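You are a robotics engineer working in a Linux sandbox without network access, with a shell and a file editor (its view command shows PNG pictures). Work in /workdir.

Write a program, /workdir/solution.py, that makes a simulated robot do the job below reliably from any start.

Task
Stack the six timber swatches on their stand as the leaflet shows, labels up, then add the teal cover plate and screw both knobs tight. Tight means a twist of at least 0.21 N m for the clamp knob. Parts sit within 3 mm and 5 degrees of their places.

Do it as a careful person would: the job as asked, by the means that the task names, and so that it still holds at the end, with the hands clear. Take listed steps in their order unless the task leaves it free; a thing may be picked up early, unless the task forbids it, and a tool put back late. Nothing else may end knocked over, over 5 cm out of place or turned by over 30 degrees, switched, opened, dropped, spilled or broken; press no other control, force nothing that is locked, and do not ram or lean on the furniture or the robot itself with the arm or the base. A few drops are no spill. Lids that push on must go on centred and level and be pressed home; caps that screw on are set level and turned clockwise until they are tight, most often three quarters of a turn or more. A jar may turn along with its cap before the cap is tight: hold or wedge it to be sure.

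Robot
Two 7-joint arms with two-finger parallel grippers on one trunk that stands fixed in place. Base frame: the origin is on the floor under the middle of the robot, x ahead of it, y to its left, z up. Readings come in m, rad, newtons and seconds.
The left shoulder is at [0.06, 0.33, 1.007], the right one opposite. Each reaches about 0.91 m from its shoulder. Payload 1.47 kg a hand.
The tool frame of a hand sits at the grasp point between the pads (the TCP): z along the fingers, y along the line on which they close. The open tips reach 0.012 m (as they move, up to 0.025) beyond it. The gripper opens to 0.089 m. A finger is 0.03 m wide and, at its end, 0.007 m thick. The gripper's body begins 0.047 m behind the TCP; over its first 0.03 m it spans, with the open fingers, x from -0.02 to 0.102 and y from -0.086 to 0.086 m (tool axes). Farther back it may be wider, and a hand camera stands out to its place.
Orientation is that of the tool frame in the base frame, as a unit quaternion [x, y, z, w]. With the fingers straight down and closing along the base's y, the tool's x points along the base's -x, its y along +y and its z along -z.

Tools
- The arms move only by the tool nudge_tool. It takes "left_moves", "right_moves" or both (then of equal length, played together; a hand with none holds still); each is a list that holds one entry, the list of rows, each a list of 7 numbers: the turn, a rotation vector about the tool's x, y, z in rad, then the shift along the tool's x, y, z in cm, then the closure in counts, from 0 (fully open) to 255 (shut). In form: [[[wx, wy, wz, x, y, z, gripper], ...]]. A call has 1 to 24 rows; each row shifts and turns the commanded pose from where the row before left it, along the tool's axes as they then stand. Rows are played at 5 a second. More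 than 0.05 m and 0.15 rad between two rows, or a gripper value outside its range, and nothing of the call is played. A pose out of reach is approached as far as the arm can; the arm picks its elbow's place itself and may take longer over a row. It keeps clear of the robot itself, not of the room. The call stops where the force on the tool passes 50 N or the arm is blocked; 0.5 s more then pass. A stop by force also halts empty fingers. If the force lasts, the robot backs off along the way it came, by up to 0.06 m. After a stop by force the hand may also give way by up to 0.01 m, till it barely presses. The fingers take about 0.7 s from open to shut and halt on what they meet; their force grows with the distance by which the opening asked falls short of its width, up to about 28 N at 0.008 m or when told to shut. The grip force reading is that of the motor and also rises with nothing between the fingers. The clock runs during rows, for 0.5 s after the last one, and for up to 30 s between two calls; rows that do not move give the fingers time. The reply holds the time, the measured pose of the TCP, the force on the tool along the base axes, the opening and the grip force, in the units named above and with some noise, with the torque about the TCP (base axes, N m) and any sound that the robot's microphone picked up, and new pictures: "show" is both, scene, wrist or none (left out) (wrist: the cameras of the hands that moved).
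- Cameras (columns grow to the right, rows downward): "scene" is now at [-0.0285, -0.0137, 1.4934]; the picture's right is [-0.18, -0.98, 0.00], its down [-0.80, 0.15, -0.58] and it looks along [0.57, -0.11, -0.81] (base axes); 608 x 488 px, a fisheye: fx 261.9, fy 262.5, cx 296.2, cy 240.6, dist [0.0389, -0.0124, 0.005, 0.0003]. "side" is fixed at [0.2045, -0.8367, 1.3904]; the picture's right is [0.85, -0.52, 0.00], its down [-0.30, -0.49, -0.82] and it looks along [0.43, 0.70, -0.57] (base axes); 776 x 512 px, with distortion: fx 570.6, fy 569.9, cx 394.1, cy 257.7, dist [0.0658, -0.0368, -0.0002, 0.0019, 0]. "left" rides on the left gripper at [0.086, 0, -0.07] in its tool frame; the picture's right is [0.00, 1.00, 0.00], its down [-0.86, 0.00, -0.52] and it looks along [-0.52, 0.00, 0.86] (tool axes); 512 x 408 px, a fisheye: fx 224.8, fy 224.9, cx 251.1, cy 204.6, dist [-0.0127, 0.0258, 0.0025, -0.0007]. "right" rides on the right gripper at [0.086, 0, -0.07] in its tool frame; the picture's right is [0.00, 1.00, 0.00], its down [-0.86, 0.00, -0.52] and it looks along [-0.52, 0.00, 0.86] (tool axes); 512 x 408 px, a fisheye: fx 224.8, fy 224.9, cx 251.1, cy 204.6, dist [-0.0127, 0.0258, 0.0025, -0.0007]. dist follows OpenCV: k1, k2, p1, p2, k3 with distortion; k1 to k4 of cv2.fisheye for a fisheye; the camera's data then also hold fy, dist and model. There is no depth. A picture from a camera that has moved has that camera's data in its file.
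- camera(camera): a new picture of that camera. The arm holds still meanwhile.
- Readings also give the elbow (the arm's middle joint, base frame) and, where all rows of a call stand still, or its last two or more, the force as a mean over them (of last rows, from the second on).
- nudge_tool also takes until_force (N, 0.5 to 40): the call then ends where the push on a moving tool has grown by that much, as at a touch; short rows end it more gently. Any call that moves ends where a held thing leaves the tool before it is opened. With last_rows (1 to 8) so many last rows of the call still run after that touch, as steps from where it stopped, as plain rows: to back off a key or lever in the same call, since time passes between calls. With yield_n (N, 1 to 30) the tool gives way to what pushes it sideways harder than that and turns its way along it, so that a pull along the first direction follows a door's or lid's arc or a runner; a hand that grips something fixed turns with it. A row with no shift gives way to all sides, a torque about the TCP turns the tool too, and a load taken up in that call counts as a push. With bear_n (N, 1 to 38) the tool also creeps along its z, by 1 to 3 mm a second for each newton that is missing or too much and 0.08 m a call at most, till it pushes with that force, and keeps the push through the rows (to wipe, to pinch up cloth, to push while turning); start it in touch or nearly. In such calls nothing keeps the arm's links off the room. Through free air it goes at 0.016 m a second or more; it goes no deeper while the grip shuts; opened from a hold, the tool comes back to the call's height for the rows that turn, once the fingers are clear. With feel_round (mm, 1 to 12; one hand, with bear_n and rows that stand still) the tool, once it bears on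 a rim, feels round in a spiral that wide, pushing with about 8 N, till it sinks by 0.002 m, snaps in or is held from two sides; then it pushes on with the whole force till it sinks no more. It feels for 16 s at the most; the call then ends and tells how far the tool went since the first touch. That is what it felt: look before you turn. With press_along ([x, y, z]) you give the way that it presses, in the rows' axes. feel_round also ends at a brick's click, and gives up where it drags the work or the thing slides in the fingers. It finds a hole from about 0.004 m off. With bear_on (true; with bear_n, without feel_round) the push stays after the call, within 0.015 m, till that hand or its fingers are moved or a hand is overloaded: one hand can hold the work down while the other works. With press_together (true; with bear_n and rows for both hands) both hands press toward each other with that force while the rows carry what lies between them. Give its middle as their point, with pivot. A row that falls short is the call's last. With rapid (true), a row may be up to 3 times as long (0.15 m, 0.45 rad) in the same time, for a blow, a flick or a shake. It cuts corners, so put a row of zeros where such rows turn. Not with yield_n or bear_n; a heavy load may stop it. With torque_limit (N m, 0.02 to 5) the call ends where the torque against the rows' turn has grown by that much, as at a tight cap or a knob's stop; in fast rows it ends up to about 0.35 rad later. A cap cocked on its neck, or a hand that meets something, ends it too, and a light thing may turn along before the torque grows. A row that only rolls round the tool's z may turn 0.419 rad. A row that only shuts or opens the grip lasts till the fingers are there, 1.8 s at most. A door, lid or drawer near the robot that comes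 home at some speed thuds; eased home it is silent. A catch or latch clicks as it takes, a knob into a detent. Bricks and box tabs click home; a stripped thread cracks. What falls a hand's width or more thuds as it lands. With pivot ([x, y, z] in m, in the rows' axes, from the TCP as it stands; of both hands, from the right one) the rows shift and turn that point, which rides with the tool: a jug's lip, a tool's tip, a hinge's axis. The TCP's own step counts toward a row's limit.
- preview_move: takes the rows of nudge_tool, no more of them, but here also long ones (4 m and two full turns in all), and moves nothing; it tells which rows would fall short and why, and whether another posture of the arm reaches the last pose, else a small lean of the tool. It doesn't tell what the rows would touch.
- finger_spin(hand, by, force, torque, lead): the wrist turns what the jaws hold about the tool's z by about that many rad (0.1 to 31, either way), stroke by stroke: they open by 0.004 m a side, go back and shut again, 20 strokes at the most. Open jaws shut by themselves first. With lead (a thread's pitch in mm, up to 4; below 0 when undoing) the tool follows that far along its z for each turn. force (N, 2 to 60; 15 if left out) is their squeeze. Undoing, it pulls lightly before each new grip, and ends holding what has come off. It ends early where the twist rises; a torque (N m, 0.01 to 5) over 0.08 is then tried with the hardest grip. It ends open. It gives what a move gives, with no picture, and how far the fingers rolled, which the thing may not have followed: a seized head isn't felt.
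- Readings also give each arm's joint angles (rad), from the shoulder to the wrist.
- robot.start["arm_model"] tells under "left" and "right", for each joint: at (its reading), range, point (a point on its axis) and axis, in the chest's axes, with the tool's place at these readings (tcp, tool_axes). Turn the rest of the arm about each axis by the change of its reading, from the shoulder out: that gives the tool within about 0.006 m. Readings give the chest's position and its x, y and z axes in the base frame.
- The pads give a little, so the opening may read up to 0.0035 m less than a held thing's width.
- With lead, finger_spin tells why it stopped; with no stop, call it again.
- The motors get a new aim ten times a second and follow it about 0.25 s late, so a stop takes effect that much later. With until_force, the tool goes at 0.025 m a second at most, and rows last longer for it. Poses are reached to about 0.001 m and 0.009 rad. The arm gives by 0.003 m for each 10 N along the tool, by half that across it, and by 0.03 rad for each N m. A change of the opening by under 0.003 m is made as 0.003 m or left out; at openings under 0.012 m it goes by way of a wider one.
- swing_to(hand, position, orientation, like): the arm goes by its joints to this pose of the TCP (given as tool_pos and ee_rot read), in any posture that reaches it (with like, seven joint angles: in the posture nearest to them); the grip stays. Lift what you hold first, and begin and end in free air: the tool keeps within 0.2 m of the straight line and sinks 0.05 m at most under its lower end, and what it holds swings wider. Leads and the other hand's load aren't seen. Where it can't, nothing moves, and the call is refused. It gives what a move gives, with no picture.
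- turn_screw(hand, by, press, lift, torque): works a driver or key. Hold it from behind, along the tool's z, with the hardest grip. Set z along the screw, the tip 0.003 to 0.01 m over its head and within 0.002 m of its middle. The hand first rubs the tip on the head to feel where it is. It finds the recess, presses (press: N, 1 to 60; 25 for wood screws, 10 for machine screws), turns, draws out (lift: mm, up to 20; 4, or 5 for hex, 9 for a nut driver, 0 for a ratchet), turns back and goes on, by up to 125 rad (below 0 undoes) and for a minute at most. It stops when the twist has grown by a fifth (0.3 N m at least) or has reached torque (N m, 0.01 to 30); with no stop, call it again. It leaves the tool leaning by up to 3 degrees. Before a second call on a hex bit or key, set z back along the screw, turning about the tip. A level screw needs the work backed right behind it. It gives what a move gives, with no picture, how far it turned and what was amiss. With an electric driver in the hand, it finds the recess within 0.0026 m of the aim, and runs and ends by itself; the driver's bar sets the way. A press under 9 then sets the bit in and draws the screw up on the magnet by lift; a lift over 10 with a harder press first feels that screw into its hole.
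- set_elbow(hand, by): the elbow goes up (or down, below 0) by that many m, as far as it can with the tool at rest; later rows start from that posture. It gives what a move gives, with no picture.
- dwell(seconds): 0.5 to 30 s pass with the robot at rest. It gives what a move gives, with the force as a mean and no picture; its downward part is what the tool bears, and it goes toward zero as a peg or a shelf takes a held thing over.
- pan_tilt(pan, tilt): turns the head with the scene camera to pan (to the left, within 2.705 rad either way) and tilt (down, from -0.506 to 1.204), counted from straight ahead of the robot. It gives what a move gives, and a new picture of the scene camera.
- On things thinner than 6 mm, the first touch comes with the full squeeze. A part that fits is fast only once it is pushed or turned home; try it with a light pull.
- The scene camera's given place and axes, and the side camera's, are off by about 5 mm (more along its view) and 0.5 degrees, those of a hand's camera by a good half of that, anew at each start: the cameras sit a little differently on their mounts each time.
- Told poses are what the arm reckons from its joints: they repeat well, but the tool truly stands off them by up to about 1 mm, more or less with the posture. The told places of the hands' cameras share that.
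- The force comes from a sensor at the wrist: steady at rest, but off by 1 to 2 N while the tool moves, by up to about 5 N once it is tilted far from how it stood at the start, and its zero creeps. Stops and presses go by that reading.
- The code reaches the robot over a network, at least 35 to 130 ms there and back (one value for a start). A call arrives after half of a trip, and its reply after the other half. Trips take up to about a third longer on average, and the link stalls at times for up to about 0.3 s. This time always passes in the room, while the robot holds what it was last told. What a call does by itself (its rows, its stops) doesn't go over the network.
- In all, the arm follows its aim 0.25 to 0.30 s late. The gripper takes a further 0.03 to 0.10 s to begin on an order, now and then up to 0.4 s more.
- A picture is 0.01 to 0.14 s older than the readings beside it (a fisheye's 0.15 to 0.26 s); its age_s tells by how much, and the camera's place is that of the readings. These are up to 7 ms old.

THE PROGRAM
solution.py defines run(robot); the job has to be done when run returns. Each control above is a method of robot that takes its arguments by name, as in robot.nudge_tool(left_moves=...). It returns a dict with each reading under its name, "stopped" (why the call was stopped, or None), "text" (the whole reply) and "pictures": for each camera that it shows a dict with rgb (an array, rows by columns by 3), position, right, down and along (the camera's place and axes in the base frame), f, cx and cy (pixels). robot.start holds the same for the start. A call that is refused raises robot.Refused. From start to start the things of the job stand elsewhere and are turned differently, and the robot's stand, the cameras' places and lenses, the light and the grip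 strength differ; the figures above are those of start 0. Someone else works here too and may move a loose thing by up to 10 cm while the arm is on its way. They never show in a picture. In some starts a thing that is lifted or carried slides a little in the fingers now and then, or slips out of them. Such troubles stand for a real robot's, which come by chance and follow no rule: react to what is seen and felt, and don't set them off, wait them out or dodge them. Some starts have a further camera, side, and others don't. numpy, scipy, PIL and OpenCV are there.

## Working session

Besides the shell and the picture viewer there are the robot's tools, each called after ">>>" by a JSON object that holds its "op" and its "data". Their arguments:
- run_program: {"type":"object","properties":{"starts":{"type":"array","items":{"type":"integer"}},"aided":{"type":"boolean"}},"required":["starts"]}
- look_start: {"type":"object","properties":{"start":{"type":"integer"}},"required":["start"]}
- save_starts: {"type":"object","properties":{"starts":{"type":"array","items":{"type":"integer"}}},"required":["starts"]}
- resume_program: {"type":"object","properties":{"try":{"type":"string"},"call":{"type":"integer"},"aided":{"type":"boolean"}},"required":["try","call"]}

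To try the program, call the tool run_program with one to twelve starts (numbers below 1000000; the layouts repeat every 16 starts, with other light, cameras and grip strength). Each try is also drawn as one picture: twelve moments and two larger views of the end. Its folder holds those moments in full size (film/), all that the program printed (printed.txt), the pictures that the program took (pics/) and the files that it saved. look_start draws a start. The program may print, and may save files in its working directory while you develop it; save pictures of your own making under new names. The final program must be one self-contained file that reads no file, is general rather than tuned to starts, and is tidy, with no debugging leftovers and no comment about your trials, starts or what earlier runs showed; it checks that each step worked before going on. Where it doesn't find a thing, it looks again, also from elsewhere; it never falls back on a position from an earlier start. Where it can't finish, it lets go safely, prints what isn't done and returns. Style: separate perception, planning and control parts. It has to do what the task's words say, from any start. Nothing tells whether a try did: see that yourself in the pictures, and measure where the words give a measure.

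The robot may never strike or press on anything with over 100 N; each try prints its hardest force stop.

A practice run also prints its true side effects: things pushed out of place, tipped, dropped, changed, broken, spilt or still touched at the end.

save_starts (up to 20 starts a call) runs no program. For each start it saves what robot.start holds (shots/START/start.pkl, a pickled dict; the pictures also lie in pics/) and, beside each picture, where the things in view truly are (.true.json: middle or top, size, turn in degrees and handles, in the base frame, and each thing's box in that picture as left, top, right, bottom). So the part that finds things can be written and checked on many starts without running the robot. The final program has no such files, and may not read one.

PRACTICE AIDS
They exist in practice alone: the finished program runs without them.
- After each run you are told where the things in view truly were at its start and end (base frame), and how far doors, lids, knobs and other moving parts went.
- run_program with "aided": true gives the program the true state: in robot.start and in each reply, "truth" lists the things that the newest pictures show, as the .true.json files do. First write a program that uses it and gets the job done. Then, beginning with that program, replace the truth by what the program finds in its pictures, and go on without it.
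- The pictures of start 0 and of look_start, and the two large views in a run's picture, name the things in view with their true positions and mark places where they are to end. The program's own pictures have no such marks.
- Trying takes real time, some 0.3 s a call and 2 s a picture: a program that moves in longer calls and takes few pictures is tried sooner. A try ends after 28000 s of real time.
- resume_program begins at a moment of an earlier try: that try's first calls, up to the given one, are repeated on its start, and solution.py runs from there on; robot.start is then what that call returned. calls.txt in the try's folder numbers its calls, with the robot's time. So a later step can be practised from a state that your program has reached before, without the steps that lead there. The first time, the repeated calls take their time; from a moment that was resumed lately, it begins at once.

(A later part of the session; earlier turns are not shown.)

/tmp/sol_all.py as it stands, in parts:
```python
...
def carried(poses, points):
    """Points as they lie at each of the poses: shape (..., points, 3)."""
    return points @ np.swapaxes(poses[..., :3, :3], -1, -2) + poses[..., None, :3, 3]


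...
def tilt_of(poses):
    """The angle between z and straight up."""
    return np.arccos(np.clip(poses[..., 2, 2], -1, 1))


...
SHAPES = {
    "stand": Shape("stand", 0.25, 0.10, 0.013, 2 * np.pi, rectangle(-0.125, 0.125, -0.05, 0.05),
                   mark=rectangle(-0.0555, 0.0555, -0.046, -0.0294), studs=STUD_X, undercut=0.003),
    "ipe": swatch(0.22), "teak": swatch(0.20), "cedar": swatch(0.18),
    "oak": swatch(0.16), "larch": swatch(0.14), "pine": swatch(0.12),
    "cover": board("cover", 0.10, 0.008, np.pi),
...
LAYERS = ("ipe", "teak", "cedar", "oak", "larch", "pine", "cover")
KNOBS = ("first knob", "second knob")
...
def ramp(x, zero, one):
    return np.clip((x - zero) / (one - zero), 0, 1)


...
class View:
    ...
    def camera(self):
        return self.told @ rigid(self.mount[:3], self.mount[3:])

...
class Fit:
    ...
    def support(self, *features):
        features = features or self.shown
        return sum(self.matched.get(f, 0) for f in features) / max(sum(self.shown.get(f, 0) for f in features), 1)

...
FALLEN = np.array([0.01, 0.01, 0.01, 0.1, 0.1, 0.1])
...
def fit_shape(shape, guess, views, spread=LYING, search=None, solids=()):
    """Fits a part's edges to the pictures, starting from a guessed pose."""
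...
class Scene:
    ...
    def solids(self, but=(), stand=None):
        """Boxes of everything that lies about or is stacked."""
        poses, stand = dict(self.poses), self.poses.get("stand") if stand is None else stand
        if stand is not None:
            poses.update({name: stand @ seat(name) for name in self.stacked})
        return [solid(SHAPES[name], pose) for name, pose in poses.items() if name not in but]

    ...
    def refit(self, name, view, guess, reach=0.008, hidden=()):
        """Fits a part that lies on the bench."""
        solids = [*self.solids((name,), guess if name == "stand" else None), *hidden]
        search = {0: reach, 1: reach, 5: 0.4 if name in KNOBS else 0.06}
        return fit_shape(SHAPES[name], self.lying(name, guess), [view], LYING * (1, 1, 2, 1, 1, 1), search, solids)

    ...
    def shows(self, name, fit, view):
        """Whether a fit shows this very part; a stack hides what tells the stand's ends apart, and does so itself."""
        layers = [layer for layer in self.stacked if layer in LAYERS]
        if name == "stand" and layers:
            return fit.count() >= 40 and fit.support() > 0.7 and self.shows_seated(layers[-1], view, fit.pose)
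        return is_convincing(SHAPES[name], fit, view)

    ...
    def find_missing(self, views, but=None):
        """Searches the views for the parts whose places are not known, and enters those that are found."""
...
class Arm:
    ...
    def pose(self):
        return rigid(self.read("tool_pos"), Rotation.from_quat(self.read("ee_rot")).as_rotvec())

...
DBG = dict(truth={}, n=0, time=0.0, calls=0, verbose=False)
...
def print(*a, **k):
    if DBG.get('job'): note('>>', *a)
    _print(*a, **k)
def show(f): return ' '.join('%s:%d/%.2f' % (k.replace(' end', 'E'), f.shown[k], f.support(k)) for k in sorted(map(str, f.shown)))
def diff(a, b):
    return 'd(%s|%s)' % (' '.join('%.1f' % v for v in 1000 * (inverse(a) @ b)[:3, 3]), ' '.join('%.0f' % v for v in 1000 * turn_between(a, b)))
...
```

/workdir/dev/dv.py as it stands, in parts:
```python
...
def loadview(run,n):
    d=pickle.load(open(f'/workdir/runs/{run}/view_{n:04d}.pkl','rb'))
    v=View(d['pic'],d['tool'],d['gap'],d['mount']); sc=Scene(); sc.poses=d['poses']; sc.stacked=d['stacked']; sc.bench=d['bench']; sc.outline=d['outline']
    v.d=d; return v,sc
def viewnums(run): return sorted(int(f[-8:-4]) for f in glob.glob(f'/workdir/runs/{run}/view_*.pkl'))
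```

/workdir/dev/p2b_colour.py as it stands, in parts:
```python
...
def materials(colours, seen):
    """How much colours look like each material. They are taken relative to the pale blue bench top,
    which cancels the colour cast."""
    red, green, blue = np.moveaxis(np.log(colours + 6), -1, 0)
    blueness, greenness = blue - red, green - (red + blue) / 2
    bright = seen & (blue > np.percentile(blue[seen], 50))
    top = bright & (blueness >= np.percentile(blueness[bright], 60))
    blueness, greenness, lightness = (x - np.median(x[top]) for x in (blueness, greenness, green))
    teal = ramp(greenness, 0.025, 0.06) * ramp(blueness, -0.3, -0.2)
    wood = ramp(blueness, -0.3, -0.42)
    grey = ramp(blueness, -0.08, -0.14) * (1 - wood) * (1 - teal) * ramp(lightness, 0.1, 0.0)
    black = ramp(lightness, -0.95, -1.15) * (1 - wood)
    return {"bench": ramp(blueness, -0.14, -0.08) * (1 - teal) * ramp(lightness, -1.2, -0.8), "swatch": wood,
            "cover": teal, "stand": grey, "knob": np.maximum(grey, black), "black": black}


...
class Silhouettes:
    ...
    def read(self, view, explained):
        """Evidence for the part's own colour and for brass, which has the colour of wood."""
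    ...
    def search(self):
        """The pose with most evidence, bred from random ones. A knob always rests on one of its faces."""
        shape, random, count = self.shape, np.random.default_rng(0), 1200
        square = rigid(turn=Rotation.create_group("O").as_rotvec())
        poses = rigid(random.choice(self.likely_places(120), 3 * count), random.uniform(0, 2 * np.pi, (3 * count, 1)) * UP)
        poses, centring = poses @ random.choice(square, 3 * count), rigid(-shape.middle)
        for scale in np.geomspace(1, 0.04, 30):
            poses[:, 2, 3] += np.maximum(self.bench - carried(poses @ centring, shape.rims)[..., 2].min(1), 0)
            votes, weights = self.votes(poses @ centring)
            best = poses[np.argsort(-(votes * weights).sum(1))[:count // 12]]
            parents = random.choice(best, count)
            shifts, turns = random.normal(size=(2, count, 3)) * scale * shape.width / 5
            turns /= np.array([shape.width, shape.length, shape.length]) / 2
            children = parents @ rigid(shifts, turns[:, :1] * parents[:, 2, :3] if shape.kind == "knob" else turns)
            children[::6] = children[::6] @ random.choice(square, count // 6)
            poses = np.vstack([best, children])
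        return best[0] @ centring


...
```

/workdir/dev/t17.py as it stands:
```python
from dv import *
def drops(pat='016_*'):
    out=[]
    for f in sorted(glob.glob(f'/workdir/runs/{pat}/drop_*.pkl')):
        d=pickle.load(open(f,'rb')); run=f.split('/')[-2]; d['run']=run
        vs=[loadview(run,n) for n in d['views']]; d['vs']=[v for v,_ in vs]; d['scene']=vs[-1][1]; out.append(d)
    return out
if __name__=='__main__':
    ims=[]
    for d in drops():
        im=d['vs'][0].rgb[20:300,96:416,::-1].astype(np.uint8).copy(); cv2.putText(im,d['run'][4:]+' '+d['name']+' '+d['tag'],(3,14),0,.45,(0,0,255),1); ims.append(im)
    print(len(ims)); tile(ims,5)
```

```bash
cd /workdir/dev; python - <<'E'
s=open('p2b_colour.py').read()
s=s.replace('"knob": np.maximum(grey, black)','"knob": np.maximum(grey * ramp(lightness, -0.1, -0.3), black)')
s=s.replace('''            poses[:, 2, 3] += np.maximum(self.bench - carried(poses @ centring, shape.rims)[..., 2].min(1), 0)
''','''            gaps = carried(poses @ centring, shape.rims)[..., 2].min(1) - self.bench
            poses[:, 2, 3] -= np.where(gaps < 0.005, gaps, 0)
''')
open('p2b_colour.py','w').write(s)
E
cat > t20.py <<'E'
from t17 import *
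DBG['quiet']=True
def test(tag,sc,name,v,guess):
    f=sc.refit(name,v,guess,.015)
    if not sc.shows(name,f,v): print(tag,name,'rejected',show(f)); return
    if name in KNOBS: print(tag,name,'ACCEPTED',show(f)); return
    g=fit_shape(SHAPES[name],f.pose,[v],FALLEN,None,sc.solids((name,)))
    print(tag,name,'ACC %.2f'%f.support(),'free %.2f'%g.support(),diff(f.pose,g.pose),show(f))
for d in drops():
    sc=d['scene']; name=d['name']
    for v in d['vs']:
        import copy; s2=copy.deepcopy(sc); s2.find_missing([v])
        if name in s2.poses: test(d['run'],sc,name,v,s2.poses[name])
run='014_start107'
for n in viewnums(run):
    if 366<n<400:
        v,sc=loadview(run,n); sc.poses.pop('cover',None); s2=copy.deepcopy(sc); s2.find_missing([v])
        if 'cover' in s2.poses: test(f'107/{n}',sc,'cover',v,s2.poses['cover'])
print('--- flat ones')
st=[]
for run in ['014_start%d'%i for i in range(100,107)]:
    for n in viewnums(run)[8:60:4]:
        v,sc=loadview(run,n)
        if v.d['load']: continue
        for name,p in sc.poses.items():
            if name in LAYERS and np.linalg.norm(v.camera[:3,3]-p[:3,3])<.4:
                f=sc.refit(name,v,p)
                if sc.shows(name,f,v):
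                    g=fit_shape(SHAPES[name],f.pose,[v],FALLEN,None,sc.solids((name,)))
                    st.append((np.linalg.norm(v.camera[:3,3]-p[:3,3]),f.support(),g.support(),tilt_of(g.pose),g.pose[2,3]-f.pose[2,3]))
st=np.array(st); print(len(st)); print(np.percentile(st,[0,2,10,50,90,98,100],axis=0))
E
python t20.py
```

```text
016_start0 first knob ACCEPTED hole:16/0.38 side:21/0.90
016_start5 first knob ACCEPTED hole:16/0.31 side:24/0.88
016_start5 first knob ACCEPTED hole:16/0.31 side:25/0.96
016_start6 cover ACC 0.81 free 1.00 d(-1.6 -0.9 8.3|-183 55 11) hole:32/0.84 holeE:9/0.68 labelE:10/0.40 side:33/0.94
016_start8 first knob ACCEPTED hole:16/0.19 side:27/1.00
016_start8 first knob ACCEPTED hole:16/0.25 side:24/0.96
016_start8 cover ACC 0.77 free 0.95 d(1.8 0.8 5.7|-237 -6 -2) hole:32/0.84 holeE:10/0.30 labelE:9/0.22 side:30/1.00
107/372 cover ACC 0.75 free 1.00 d(0.9 3.5 10.4|3 -195 71) hole:32/0.78 holeE:10/0.30 labelE:10/0.64 side:20/1.00
107/376 cover ACC 0.68 free 1.00 d(1.4 3.7 10.2|9 -193 80) hole:32/0.69 holeE:10/0.20 labelE:7/0.43 side:20/1.00
107/378 cover ACC 0.76 free 1.00 d(0.8 -3.2 9.9|-8 -190 -68) hole:32/0.69 holeE:10/0.30 labelE:10/1.00 side:20/1.00
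107/380 cover ACC 0.65 free 1.00 d(1.3 1.1 11.7|-23 -196 12) hole:32/0.84 holeE:10/0.30 labelE:10/0.50 side:40/0.62
107/388 cover ACC 0.83 free 1.00 d(0.9 -5.1 9.4|-9 -185 -101) hole:32/0.88 holeE:10/0.50 labelE:10/0.80 side:20/0.95
--- flat ones
52
[[ 0.1676  0.7711  0.843   0.0017 -0.0064]
 [ 0.1775  0.8449  0.8557  0.0018 -0.0026]
 [ 0.1819  0.9558  0.9614  0.0028 -0.0008]
 [ 0.2798  0.9922  0.9913  0.01    0.0002]
 [ 0.373   1.      1.      0.016   0.0011]
 [ 0.3827  1.      1.      0.0468  0.0058]
 [ 0.3905  1.      1.      0.1022  0.0065]]
```

```bash
cd /workdir/runs; cat 014_start10*/printed.txt | grep " held " | python -c "
import sys,re,numpy as np
B=[];K=[]
for l in sys.stdin:
    f={k:(int(n),float(s)) for k,n,s in re.findall(r'(\w+):(\d+)/([\d.]+)',l)}
    x=[v for k,v in f.items() if k!='side']; n=sum(a for a,b in x); s=sum(a*b for a,b in x)/max(n,1); t=sum(a*b for a,b in f.values())/sum(a for a,b in f.values())
    (K if 'knob' in l else B).append((s,t,l.strip()))
for X in (B,K):
    X.sort(); print(len(X))
    for s,t,l in X[:12]: print('%.2f %.2f'%(s,t),l[:150])
"
```

```text
Traceback (most recent call last):
  File "<string>", line 6, in <module>
    x=[v for k,v in f.items() if k!='side']; n=sum(a for a,b in x); s=sum(a*b for a,b in x)/max(n,1); t=sum(a*b for a,b in f.values())/sum(a for a,b in f.values())
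                                                                                                        ~~~~~~~~~~~~~~~~~~~~~~~~~~~~~~^~~~~~~~~~~~~~~~~~~~~~~~~~~~~
ZeroDivisionError: division by zero
```

```bash
cd /workdir/dev; ls; wc -l p*.py; cat build.py; cat p0_model.py
```

```text
build.py
cam0.py
dbg.py
dv.py
e1.py
e2.py
e3.py
kin.py
old
p0_model.py
p1_perception.py
p2_calib.py
p2b_colour.py
p3_find.py
p4_plan.py
p5_control.py
p6_job.py
t1.py
t10.py
t11.py
t12.py
t13.py
t14.py
t15.py
t16.py
t17.py
t18.py
t19.py
t2.py
t20.py
t3.py
t3g.py
t4.py
t5.py
t6.py
t7.py
t8.py
t9.py
x1.py
x2.py
x3.py
x4.py
x5.py
x6.py
x7.py
xlib.py
  186 p0_model.py
  261 p1_perception.py
   43 p2_calib.py
  185 p2b_colour.py
  158 p3_find.py
  264 p4_plan.py
   88 p5_control.py
  481 p6_job.py
 1666 total
"""build.py final | dev [verbose] [resume=path] [extra=file]"""
import sys, os, re
d='/workdir/dev/'
src=''.join(open(d+f).read() for f in sorted(os.listdir(d)) if re.match(r'p\d.*\.py$',f))
if sys.argv[1]=='final':
    src=''.join(l for l in src.splitlines(True) if not l.rstrip().endswith('#dbg'))
else:
    o=dict(a.split('=') if '=' in a else (a,True) for a in sys.argv[2:])
    src+=open(d+'dbg.py').read()+'\nVERBOSE=%r\nRESUME=%r\n'%(bool(o.get('verbose')),o.get('resume'))
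    if 'extra' in o: src+=open(d+o['extra']).read()
compile(src,'solution.py','exec'); open('/workdir/solution.py','w').write(src); print(len(src.splitlines()),'lines')
"""Stacks six timber swatches and a cover plate on their stand and screws both knobs tight.

The leaflet's order is longest swatch first, with the labelled ends stepping back like a stair.
The studs lie beyond the reach of an upright hand, so the stand is drawn closer, the stack is
built by the right hand (the left one passes parts over), and the stand is slid back again.

Sections: geometry, perception, planning, control, the job.
"""
from dataclasses import dataclass, replace
from functools import cached_property

import cv2
import numpy as np
from scipy.spatial.transform import Rotation

# ======================================================================================
# Geometry. Metres and radians; poses are 4x4 matrices in the base frame. A part's frame
# sits in the middle of its top face, z up, x towards its label end.
# ======================================================================================

UP = np.array([0.0, 0.0, 1.0])
BENCH_HEIGHT = 0.74            # usual bench height; the seed for the measured one
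FARTHEST = 0.86                # the hands get at nothing that lies farther ahead
HOLE_INSET, HOLE_PITCH, HOLE_RADIUS = 0.022, 0.056, 0.0047
STUD_X = (-0.090, -0.034)      # along the stand
STUD_RADIUS, STUD_HEIGHT = 0.0039, 0.093
THREAD_PITCH = 0.00125
BOSS_RADIUS = 0.0085           # of the brass insert that a knob stands on
FULL_GAP = 0.0888


def wrap(angle, period=2 * np.pi):
    return (angle + period / 2) % period - period / 2


def unit(v):
    return v / (np.linalg.norm(v, axis=-1, keepdims=True) + 1e-12)


def rigid(shift=(0, 0, 0), turn=(0, 0, 0)):
    """A pose from a position and a rotation vector, or many poses from arrays of them."""
    pose = np.tile(np.eye(4), (*np.broadcast_shapes(np.shape(shift), np.shape(turn))[:-1], 1, 1))
    pose[..., :3, :3] = Rotation.from_rotvec(turn).as_matrix()
    pose[..., :3, 3] = shift
    return pose


def level(position, yaw):
    return rigid(position, (0, 0, yaw))


def hand_pose(position, yaw, lean=0.0):
    """Fingers down, camera towards `yaw`; `lean` swings the fingertips towards the camera side."""
    return level(position, yaw) @ rigid(turn=(np.pi, 0, 0)) @ rigid(turn=(0, lean, 0))


def shifted(pose, offset):
    return rigid(offset) @ pose


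def apply(pose, points):
    return np.asarray(points) @ pose[:3, :3].T + pose[:3, 3]


def carried(poses, points):
    """Points as they lie at each of the poses: shape (..., points, 3)."""
    return points @ np.swapaxes(poses[..., :3, :3], -1, -2) + poses[..., None, :3, 3]


def inverse(pose):
    return np.linalg.inv(pose)


def yaw_of(pose):
    return np.arctan2(pose[1, 0], pose[0, 0])


def tilt_of(poses):
    """The angle between z and straight up."""
    return np.arccos(np.clip(poses[..., 2, 2], -1, 1))


def turn_between(a, b):
    return Rotation.from_matrix(a[:3, :3].T @ b[:3, :3]).as_rotvec()


def distance(a, b):
    """Distance between two poses over the bench."""
    return np.linalg.norm(a[:2, 3] - b[:2, 3])


def rectangle(x0, x1, y0, y1):
    return np.array([[x0, y0], [x1, y0], [x1, y1], [x0, y1]])


def polygon(radius, corners, phase=0.0):
    angles = phase + 2 * np.pi * np.arange(corners) / corners
    return radius * np.stack([np.cos(angles), np.sin(angles)], 1)


def depth_inside(outline, points):
    """How far points lie inside a convex, anticlockwise outline."""
    inward = unit(np.roll(outline, -1, 0) - outline)[:, ::-1] * (-1, 1)
    return (points[..., :2] @ inward.T - (outline * inward).sum(1)).min(-1)


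def trace(outline, spacing):
    """Points along a closed outline, clear of its corners, with their tangents and side numbers."""
    points, tangents, sides = [], [], []
    for side, (a, b) in enumerate(zip(outline, np.roll(outline, -1, 0))):
        count = max(1, int(np.linalg.norm(b - a) / spacing))
        for share in (np.arange(count) + 1) / (count + 1):
            points.append([*(a + share * (b - a)), 0.0])
            tangents.append([*unit(b - a), 0.0])
            sides.append(side)
    return np.array(points), np.array(tangents), np.array(sides)


def tip_reach(gap):
    """How far the fingertips stand out beyond the TCP; they swing on links as the jaws move."""
    return np.sqrt(0.055 ** 2 - ((gap - 0.018) / 2) ** 2) - 0.0297


@dataclass(eq=False)
class Shape:
    """An upright prism with holes, a printed mark and studs on its top face."""
    kind: str
    length: float
    width: float
    height: float
    symmetry: float                # smallest turn that maps it onto itself
    outline: np.ndarray
    holes: tuple = ()
    hole_radius: float = HOLE_RADIUS
    mark: np.ndarray = None
    studs: tuple = ()
    undercut: float = 0.0          # the flanks end this far above the foot

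    @property
    def foot(self):
        """The point of the underside in the midst of the holes."""
        return np.array([np.mean(self.holes), 0.0, -self.height])

    @property
    def middle(self):
        return -self.height / 2 * UP

    @cached_property
    def rims(self):
        """Points around the top and the foot."""
        rim = np.vstack([trace(self.outline, 0.02)[0], np.pad(self.outline, ((0, 0), (0, 1)))])
        return np.vstack([rim, rim - self.height * UP])


def board(kind, length, height, symmetry, mark=None):
    first = HOLE_INSET - length / 2
    return Shape(kind, length, 0.05, height, symmetry, rectangle(-length / 2, length / 2, -0.025, 0.025),
                 holes=(first, first + HOLE_PITCH), mark=mark)


def swatch(length):
    return board("swatch", length, 0.012, 2 * np.pi, rectangle(length / 2 - 0.016, length / 2 - 0.003, -0.019, 0.019))


KNOB = Shape("knob", 0.0285, 0.0285, 0.0167, np.pi / 4, polygon(0.0153, 8, np.pi / 8),
             holes=(0.0,), hole_radius=0.0043, undercut=0.0045)
SHAPES = {
    "stand": Shape("stand", 0.25, 0.10, 0.013, 2 * np.pi, rectangle(-0.125, 0.125, -0.05, 0.05),
                   mark=rectangle(-0.0555, 0.0555, -0.046, -0.0294), studs=STUD_X, undercut=0.003),
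    "ipe": swatch(0.22), "teak": swatch(0.20), "cedar": swatch(0.18),
    "oak": swatch(0.16), "larch": swatch(0.14), "pine": swatch(0.12),
    "cover": board("cover", 0.10, 0.008, np.pi),
    "first knob": KNOB, "second knob": KNOB,
}
LAYERS = ("ipe", "teak", "cedar", "oak", "larch", "pine", "cover")
KNOBS = ("first knob", "second knob")


def seat(name):
    """Where a part belongs, in the stand's frame."""
    if name in KNOBS:
        return rigid((STUD_X[KNOBS.index(name)], 0, seat("cover")[2, 3] + KNOB.height))
    top = sum(SHAPES[layer].height for layer in LAYERS[:LAYERS.index(name) + 1])
    return rigid((STUD_X[0] - SHAPES[name].holes[0], 0, top))
```

```bash
cd /workdir/dev; cat p1_perception.py
```

```text
# ======================================================================================
# Perception
# ======================================================================================

GAMMA = 2.2


def ramp(x, zero, one):
    return np.clip((x - zero) / (one - zero), 0, 1)


def sample(image, pixels, method=cv2.INTER_LINEAR):
    """Values of an image at pixel positions of shape (rows, columns, 2)."""
    return cv2.remap(image, np.ascontiguousarray(pixels, np.float32), None, method, borderMode=cv2.BORDER_REPLICATE)


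def solid(shape, pose):
    """A part as a box that can hide things: pose, lower corner, upper corner."""
    half = np.array([shape.length / 2, shape.width / 2, 0.0]) + 0.002
    return pose, -half - shape.height * UP, half


class View:
    """One picture of a hand camera. `mount` is the hand's shared correction of the camera's told place."""

    def __init__(self, picture, tool, gap, mount):
        self.rgb = picture["rgb"].astype(np.float32)
        self.light = (self.rgb / 255) ** GAMMA     # the lens blurs light, so edges are located in linear light
        self.focal = np.array([picture["f"], picture["fy"]])
        self.centre = np.array([picture["cx"], picture["cy"]])
        self.dist = np.asarray(picture["dist"])
        self.told = np.eye(4)
        self.told[:3] = np.column_stack([picture[k] for k in ("right", "down", "along", "position")])
        self.tool, self.gap, self.mount = tool, gap, mount
        smooth = cv2.GaussianBlur(self.rgb, (0, 0), 0.9)
        scale = 8 * (smooth.mean(2, keepdims=True) + 30)
        dx, dy = cv2.Sobel(smooth, -1, 1, 0) / scale, cv2.Sobel(smooth, -1, 0, 1) / scale
        self.tensor = np.stack([(dx * dx).mean(2), (dx * dy).mean(2), (dy * dy).mean(2)], -1)

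    @property
    def camera(self):
        return self.told @ rigid(self.mount[:3], self.mount[3:])

    def bend(self, angles):
        return angles * np.polyval([*self.dist[::-1], 1.0], angles ** 2)

    def project(self, points, camera=None):
        camera = self.camera if camera is None else camera
        local = (points - camera[:3, 3]) @ camera[:3, :3]
        radial = np.linalg.norm(local[..., :2], axis=-1) + 1e-12
        bent = self.bend(np.arctan2(radial, local[..., 2]))
        return self.centre + self.focal * local[..., :2] * (bent / radial)[..., None]

    def on_plane(self, height):
        """Where the ray of each pixel meets a level plane."""
        flat = (np.moveaxis(np.indices(self.rgb.shape[:2])[::-1], 0, -1) - self.centre) / self.focal
        angles = np.linspace(0, 1.4, 100)
        angle = np.interp(np.linalg.norm(flat, axis=-1), self.bend(angles), angles)[..., None]
        rays = np.concatenate([unit(flat) * np.sin(angle), np.cos(angle)], -1) @ self.camera[:3, :3].T
        return self.camera[:3, 3] + rays * (height - self.camera[2, 3]) / np.minimum(rays[..., 2:], -1e-3)

    def hand_solids(self):
        half, tip = self.gap / 2, tip_reach(self.gap)
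        solids = [(self.tool, np.array([-0.03, -0.06, -0.07]), np.array([0.031, 0.06, -0.047]))]
        for pose in (self.tool, self.tool @ rigid(turn=(0, 0, np.pi))):
            solids.append((pose, np.array([-0.018, half - 0.002, tip - 0.06]), np.array([0.018, half + 0.014, tip + 0.002])))
            solids.append((pose, np.array([-0.02, min(half, 0.02) - 0.004, -0.07]), np.array([0.02, half + 0.035, tip - 0.038])))
        return solids

    def sees(self, points, solids=()):
        """Which points lie in the picture, hidden neither by the hand nor by the given boxes."""
        pixels = self.project(points)
        size = np.array(self.rgb.shape[1::-1])
        seen = np.all((pixels > 5) & (pixels < size - 6), axis=-1)
        seen &= np.linalg.norm((pixels - self.centre) / self.focal, axis=-1) < 1.08
        return seen & ~self.hidden(points, [*self.hand_solids(), *solids])

    def hidden(self, points, solids):
        """Which points lie behind any of the boxes."""
        hidden = np.zeros(points.shape[:-1], bool)
        for pose, low, high in solids:
            back = inverse(pose)
            eye = apply(back, self.camera[:3, 3])
            ray = apply(back, points) - eye + 1e-12
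            a, b = (low - eye) / ray, (high - eye) / ray
            enter, leave = np.minimum(a, b).max(-1), np.maximum(a, b).min(-1)
            hidden |= (enter < leave) & (enter < 1) & (leave > 0)
        return hidden

    def contrast(self, pixels, normals):
        """Relative change of colour per pixel across the given directions."""
        t = sample(self.tensor, pixels)
        nx, ny = normals[..., 0], normals[..., 1]
        return np.sqrt(np.maximum(t[..., 0] * nx * nx + 2 * t[..., 1] * nx * ny + t[..., 2] * ny * ny, 0))

    def edge_offsets(self, pixels, normals, span):
        """Sub-pixel offset along each normal to the edge within `span` pixels, and that edge's contrast."""
        steps = np.arange(-span - 3, span + 3.01, 0.5)
        line = pixels[:, None] + steps[None, :, None] * normals[:, None]
        along = normals[:, None, ::-1] * (1, -1)
        profile = sum(sample(self.light, line + k * along, cv2.INTER_CUBIC) for k in (-1, 0, 1)) / 3
        taps = np.arange(-5, 6) * 0.5
        kernel = taps * np.exp(-0.5 * (taps / 0.7) ** 2)
        slope = cv2.filter2D(profile, -1, kernel[None] / (kernel @ taps))[:, 5:-5]
        strength = np.sqrt((slope ** 2).mean(2))
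        before, here, after = strength[:, :-2], strength[:, 1:-1], strength[:, 2:]
        offsets = steps[6:-6]
        peaks = np.where((here >= before) & (here > after), here * np.exp(-0.5 * (offsets / span) ** 2), 0)
        best = (np.arange(len(pixels)), peaks.argmax(1))
        fine = 0.25 * (after[best] - before[best]) / np.maximum(2 * here[best] - before[best] - after[best], 1e-9)
        mean = np.maximum(profile.mean((1, 2)), 1e-4)
        contrast = (peaks[best] > 0) * here[best] / (GAMMA * mean * (1 + 30 / (255 * mean ** (1 / GAMMA))))
        return offsets[best[1]] + np.clip(fine, -0.25, 0.25), contrast


# ---- Edge models and their fit to pictures ----

@dataclass
class Edges:
    """Points on those edges of a part that one view shows, in the part's frame."""
    view: View
    points: np.ndarray
    normals: np.ndarray            # in the picture
    feature: np.ndarray
    found: np.ndarray = None       # pixels where the picture has the edge
    weight: np.ndarray = None

    def pixels(self, pose, camera=None):
        return self.view.project(apply(pose, self.points), camera)

    def measure(self, pose, span):
        pixels = self.pixels(pose)
        offsets, contrast = self.view.edge_offsets(pixels, self.normals, span)
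        self.found = pixels + offsets[:, None] * self.normals
        self.weight = ramp(contrast, 0.012, 0.06)

    def misses(self, pose, camera=None):
        return ((self.pixels(pose, camera) - self.found) * self.normals).sum(1)


def visible_edges(shape, pose, view, solids=()):
    """The edges to expect in a view; seen from below, a part shows its mirror image without the mark."""
    eye = apply(inverse(pose), view.camera[:3, 3])
    if eye[2] < shape.middle[2]:
        mirror = rigid(2 * shape.middle, (np.pi, 0, 0))
        edges = visible_edges(replace(shape, kind="underside", mark=None), pose @ mirror, view, solids)
        return replace(edges, points=apply(mirror, edges.points))

    def normals_at(points, tangents):
        step = view.project(apply(pose, points + 1e-4 * tangents)) - view.project(apply(pose, points))
        return unit(step[:, ::-1] * (1, -1))

    top, tangents, sides = trace(shape.outline, 0.003 if shape.kind == "knob" else 0.005)
    foot = top - (shape.height - shape.undercut) * UP
    names = np.array(["side", "label end", "side", "hole end"])[sides] if len(shape.outline) == 4 else np.full(len(top), "side")
    facing = ((eye - top) * np.cross(tangents, UP)).sum(1) > 0

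    def pixels_from_top(points):
        apart = view.project(apply(pose, points)) - view.project(apply(pose, top))
        return np.abs((apart * normals_at(top, tangents)).sum(1))

    # Two edges that lie close in the picture blur into each other, so neither is used.
    flank = pixels_from_top(foot)
    use_top, use_foot = ~facing | (flank > 3.5) | (flank < 0.6), facing & (flank > 3.5)
    if shape.kind == "swatch":
        use_top &= (names != "label end") | (pixels_from_top(top - (shape.length / 2 - shape.mark[1, 0], 0, 0)) > 4.5)
    groups = [(top[use_top], tangents[use_top], names[use_top]), (foot[use_foot], tangents[use_foot], names[use_foot])]
    face_on = unit(eye)[2] > 0.25
    for x in shape.holes if face_on else ():
        rim = polygon(1.0, 16)
        points = np.column_stack([shape.hole_radius * rim + (x, 0), np.zeros(16)])
        groups.append((points, np.column_stack([-rim[:, 1], rim[:, 0], np.zeros(16)]), np.full(16, "hole")))
    if shape.mark is not None and face_on:
        points, tangents, _ = trace(shape.mark, 0.005)
        inner = (np.abs(points[:, 0]) < shape.length / 2 - 0.005) & (np.abs(points[:, 1]) < shape.width / 2 - 0.005)
        groups.append((points[inner], tangents[inner], np.full(inner.sum(), "mark")))
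    for x in shape.studs:
        axis = np.array([[x, 0, z] for z in np.arange(0.01, STUD_HEIGHT - 0.004, 0.006)])
        if np.linalg.norm(eye[:2] - axis[0, :2]) > 0.04:
            across = STUD_RADIUS * unit(np.cross(eye - axis[0], UP))
            groups += [(axis + sign * across, np.tile(UP, (len(axis), 1)), np.full(len(axis), "stud")) for sign in (1, -1)]
    points, tangents, names = (np.concatenate(column) for column in zip(*groups))
    seen = view.sees(apply(pose, points), solids)
    return Edges(view, points[seen], normals_at(points, tangents)[seen], names[seen])


def robust_step(residuals, count, weights, spread, offset):
    """One Gauss-Newton step on edge misses in pixels, with a Gaussian prior of the given spread."""
    base = residuals(np.zeros(count))
    jacobian = np.stack([(residuals(1e-5 * axis) - base) / 1e-5 for axis in np.eye(count)], 1)
    step = np.zeros(count)
    for softness in (6.0, 2.0, 0.8, 0.4, 0.4):
        w = weights / (1 + ((base + jacobian @ step) / softness) ** 2) / 0.5 ** 2
        system = jacobian.T @ (jacobian * w[:, None]) + np.diag(spread ** -2.0)
        step = -np.linalg.solve(system, jacobian.T @ (w * base) + offset / spread ** 2)
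    return step


@dataclass
class Fit:
    pose: np.ndarray
    shown: dict                    # per feature: how many of its points the views show
    matched: dict                  # and how many of these lie on an edge in the picture

    def support(self, *features):
        features = features or self.shown
        return sum(self.matched.get(f, 0) for f in features) / max(sum(self.shown.get(f, 0) for f in features), 1)

    def count(self, *features):
        return sum(self.shown.get(f, 0) for f in features or self.shown)


# How far a part may be from its guess: shift along and turn about its own x, y, z.
LYING = np.array([0.01, 0.01, 0.0003, 0.001, 0.001, 0.1])
FALLEN = np.array([0.01, 0.01, 0.01, 0.1, 0.1, 0.1])
HELD = np.array([0.01, 0.001, 0.003, 0.004, 0.05, 0.01])


def search_pose(edge_sets, pose, ranges):
    """The pose on a grid about the guess whose edges meet most contrast. `ranges`: axis -> half width."""
    axes = list(ranges)
    rates = [[(e.pixels(pose @ rigid(*np.split(1e-4 * np.eye(6)[axis], 2))) - e.pixels(pose)) / 1e-4 for axis in axes]
             for e in edge_sets]
    ticks = []
    for i, axis in enumerate(axes):
        speed = max(np.percentile(np.linalg.norm(rate[i], axis=1), 80) for rate in rates)
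        ticks.append(np.linspace(-1, 1, 2 * int(np.clip(ranges[axis] * speed / 1.3, 1, 12)) + 1) * ranges[axis])
    grid = np.stack(np.meshgrid(*ticks), -1).reshape(-1, len(axes))
    score = 0
    for edges, rate in zip(edge_sets, rates):
        pixels = edges.pixels(pose) + np.tensordot(grid, np.array(rate), 1)
        score = score + np.tanh(edges.view.contrast(pixels, edges.normals) / 0.08).sum(1)
    step = np.zeros(6)
    step[axes] = grid[score.argmax()]
    return pose @ rigid(step[:3], step[3:])


def fit_shape(shape, guess, views, spread=LYING, search=None, solids=()):
    """Fits a part's edges to the pictures, starting from a guessed pose."""
    def edges_at(pose):
        return [e for e in (visible_edges(shape, pose, view, solids) for view in views) if len(e.points) >= 6]

    pose, edge_sets = guess, edges_at(guess)
    if search and edge_sets:
        pose = search_pose(edge_sets, pose, search)
    for span in (2.5, 2.0, 1.5):
        edge_sets = edges_at(pose)
        if not edge_sets:
            return Fit(guess, {}, {})
        for edges in edge_sets:
            edges.measure(pose, span)
        offset = np.concatenate([(inverse(guess) @ pose)[:3, 3], turn_between(guess, pose)])
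        step = robust_step(lambda d: np.concatenate([e.misses(pose @ rigid(d[:3], d[3:])) for e in edge_sets]),
                           6, np.concatenate([e.weight for e in edge_sets]), spread, offset)
        pose = pose @ rigid(step[:3], step[3:])
    features = np.concatenate([e.feature for e in edge_sets])
    matched = np.concatenate([(np.abs(e.misses(pose)) < 0.9) * np.minimum(2 * e.weight, 1) for e in edge_sets])
    return Fit(pose, {f: (features == f).sum() for f in set(features)},
               {f: matched[features == f].sum() for f in set(features)})
```

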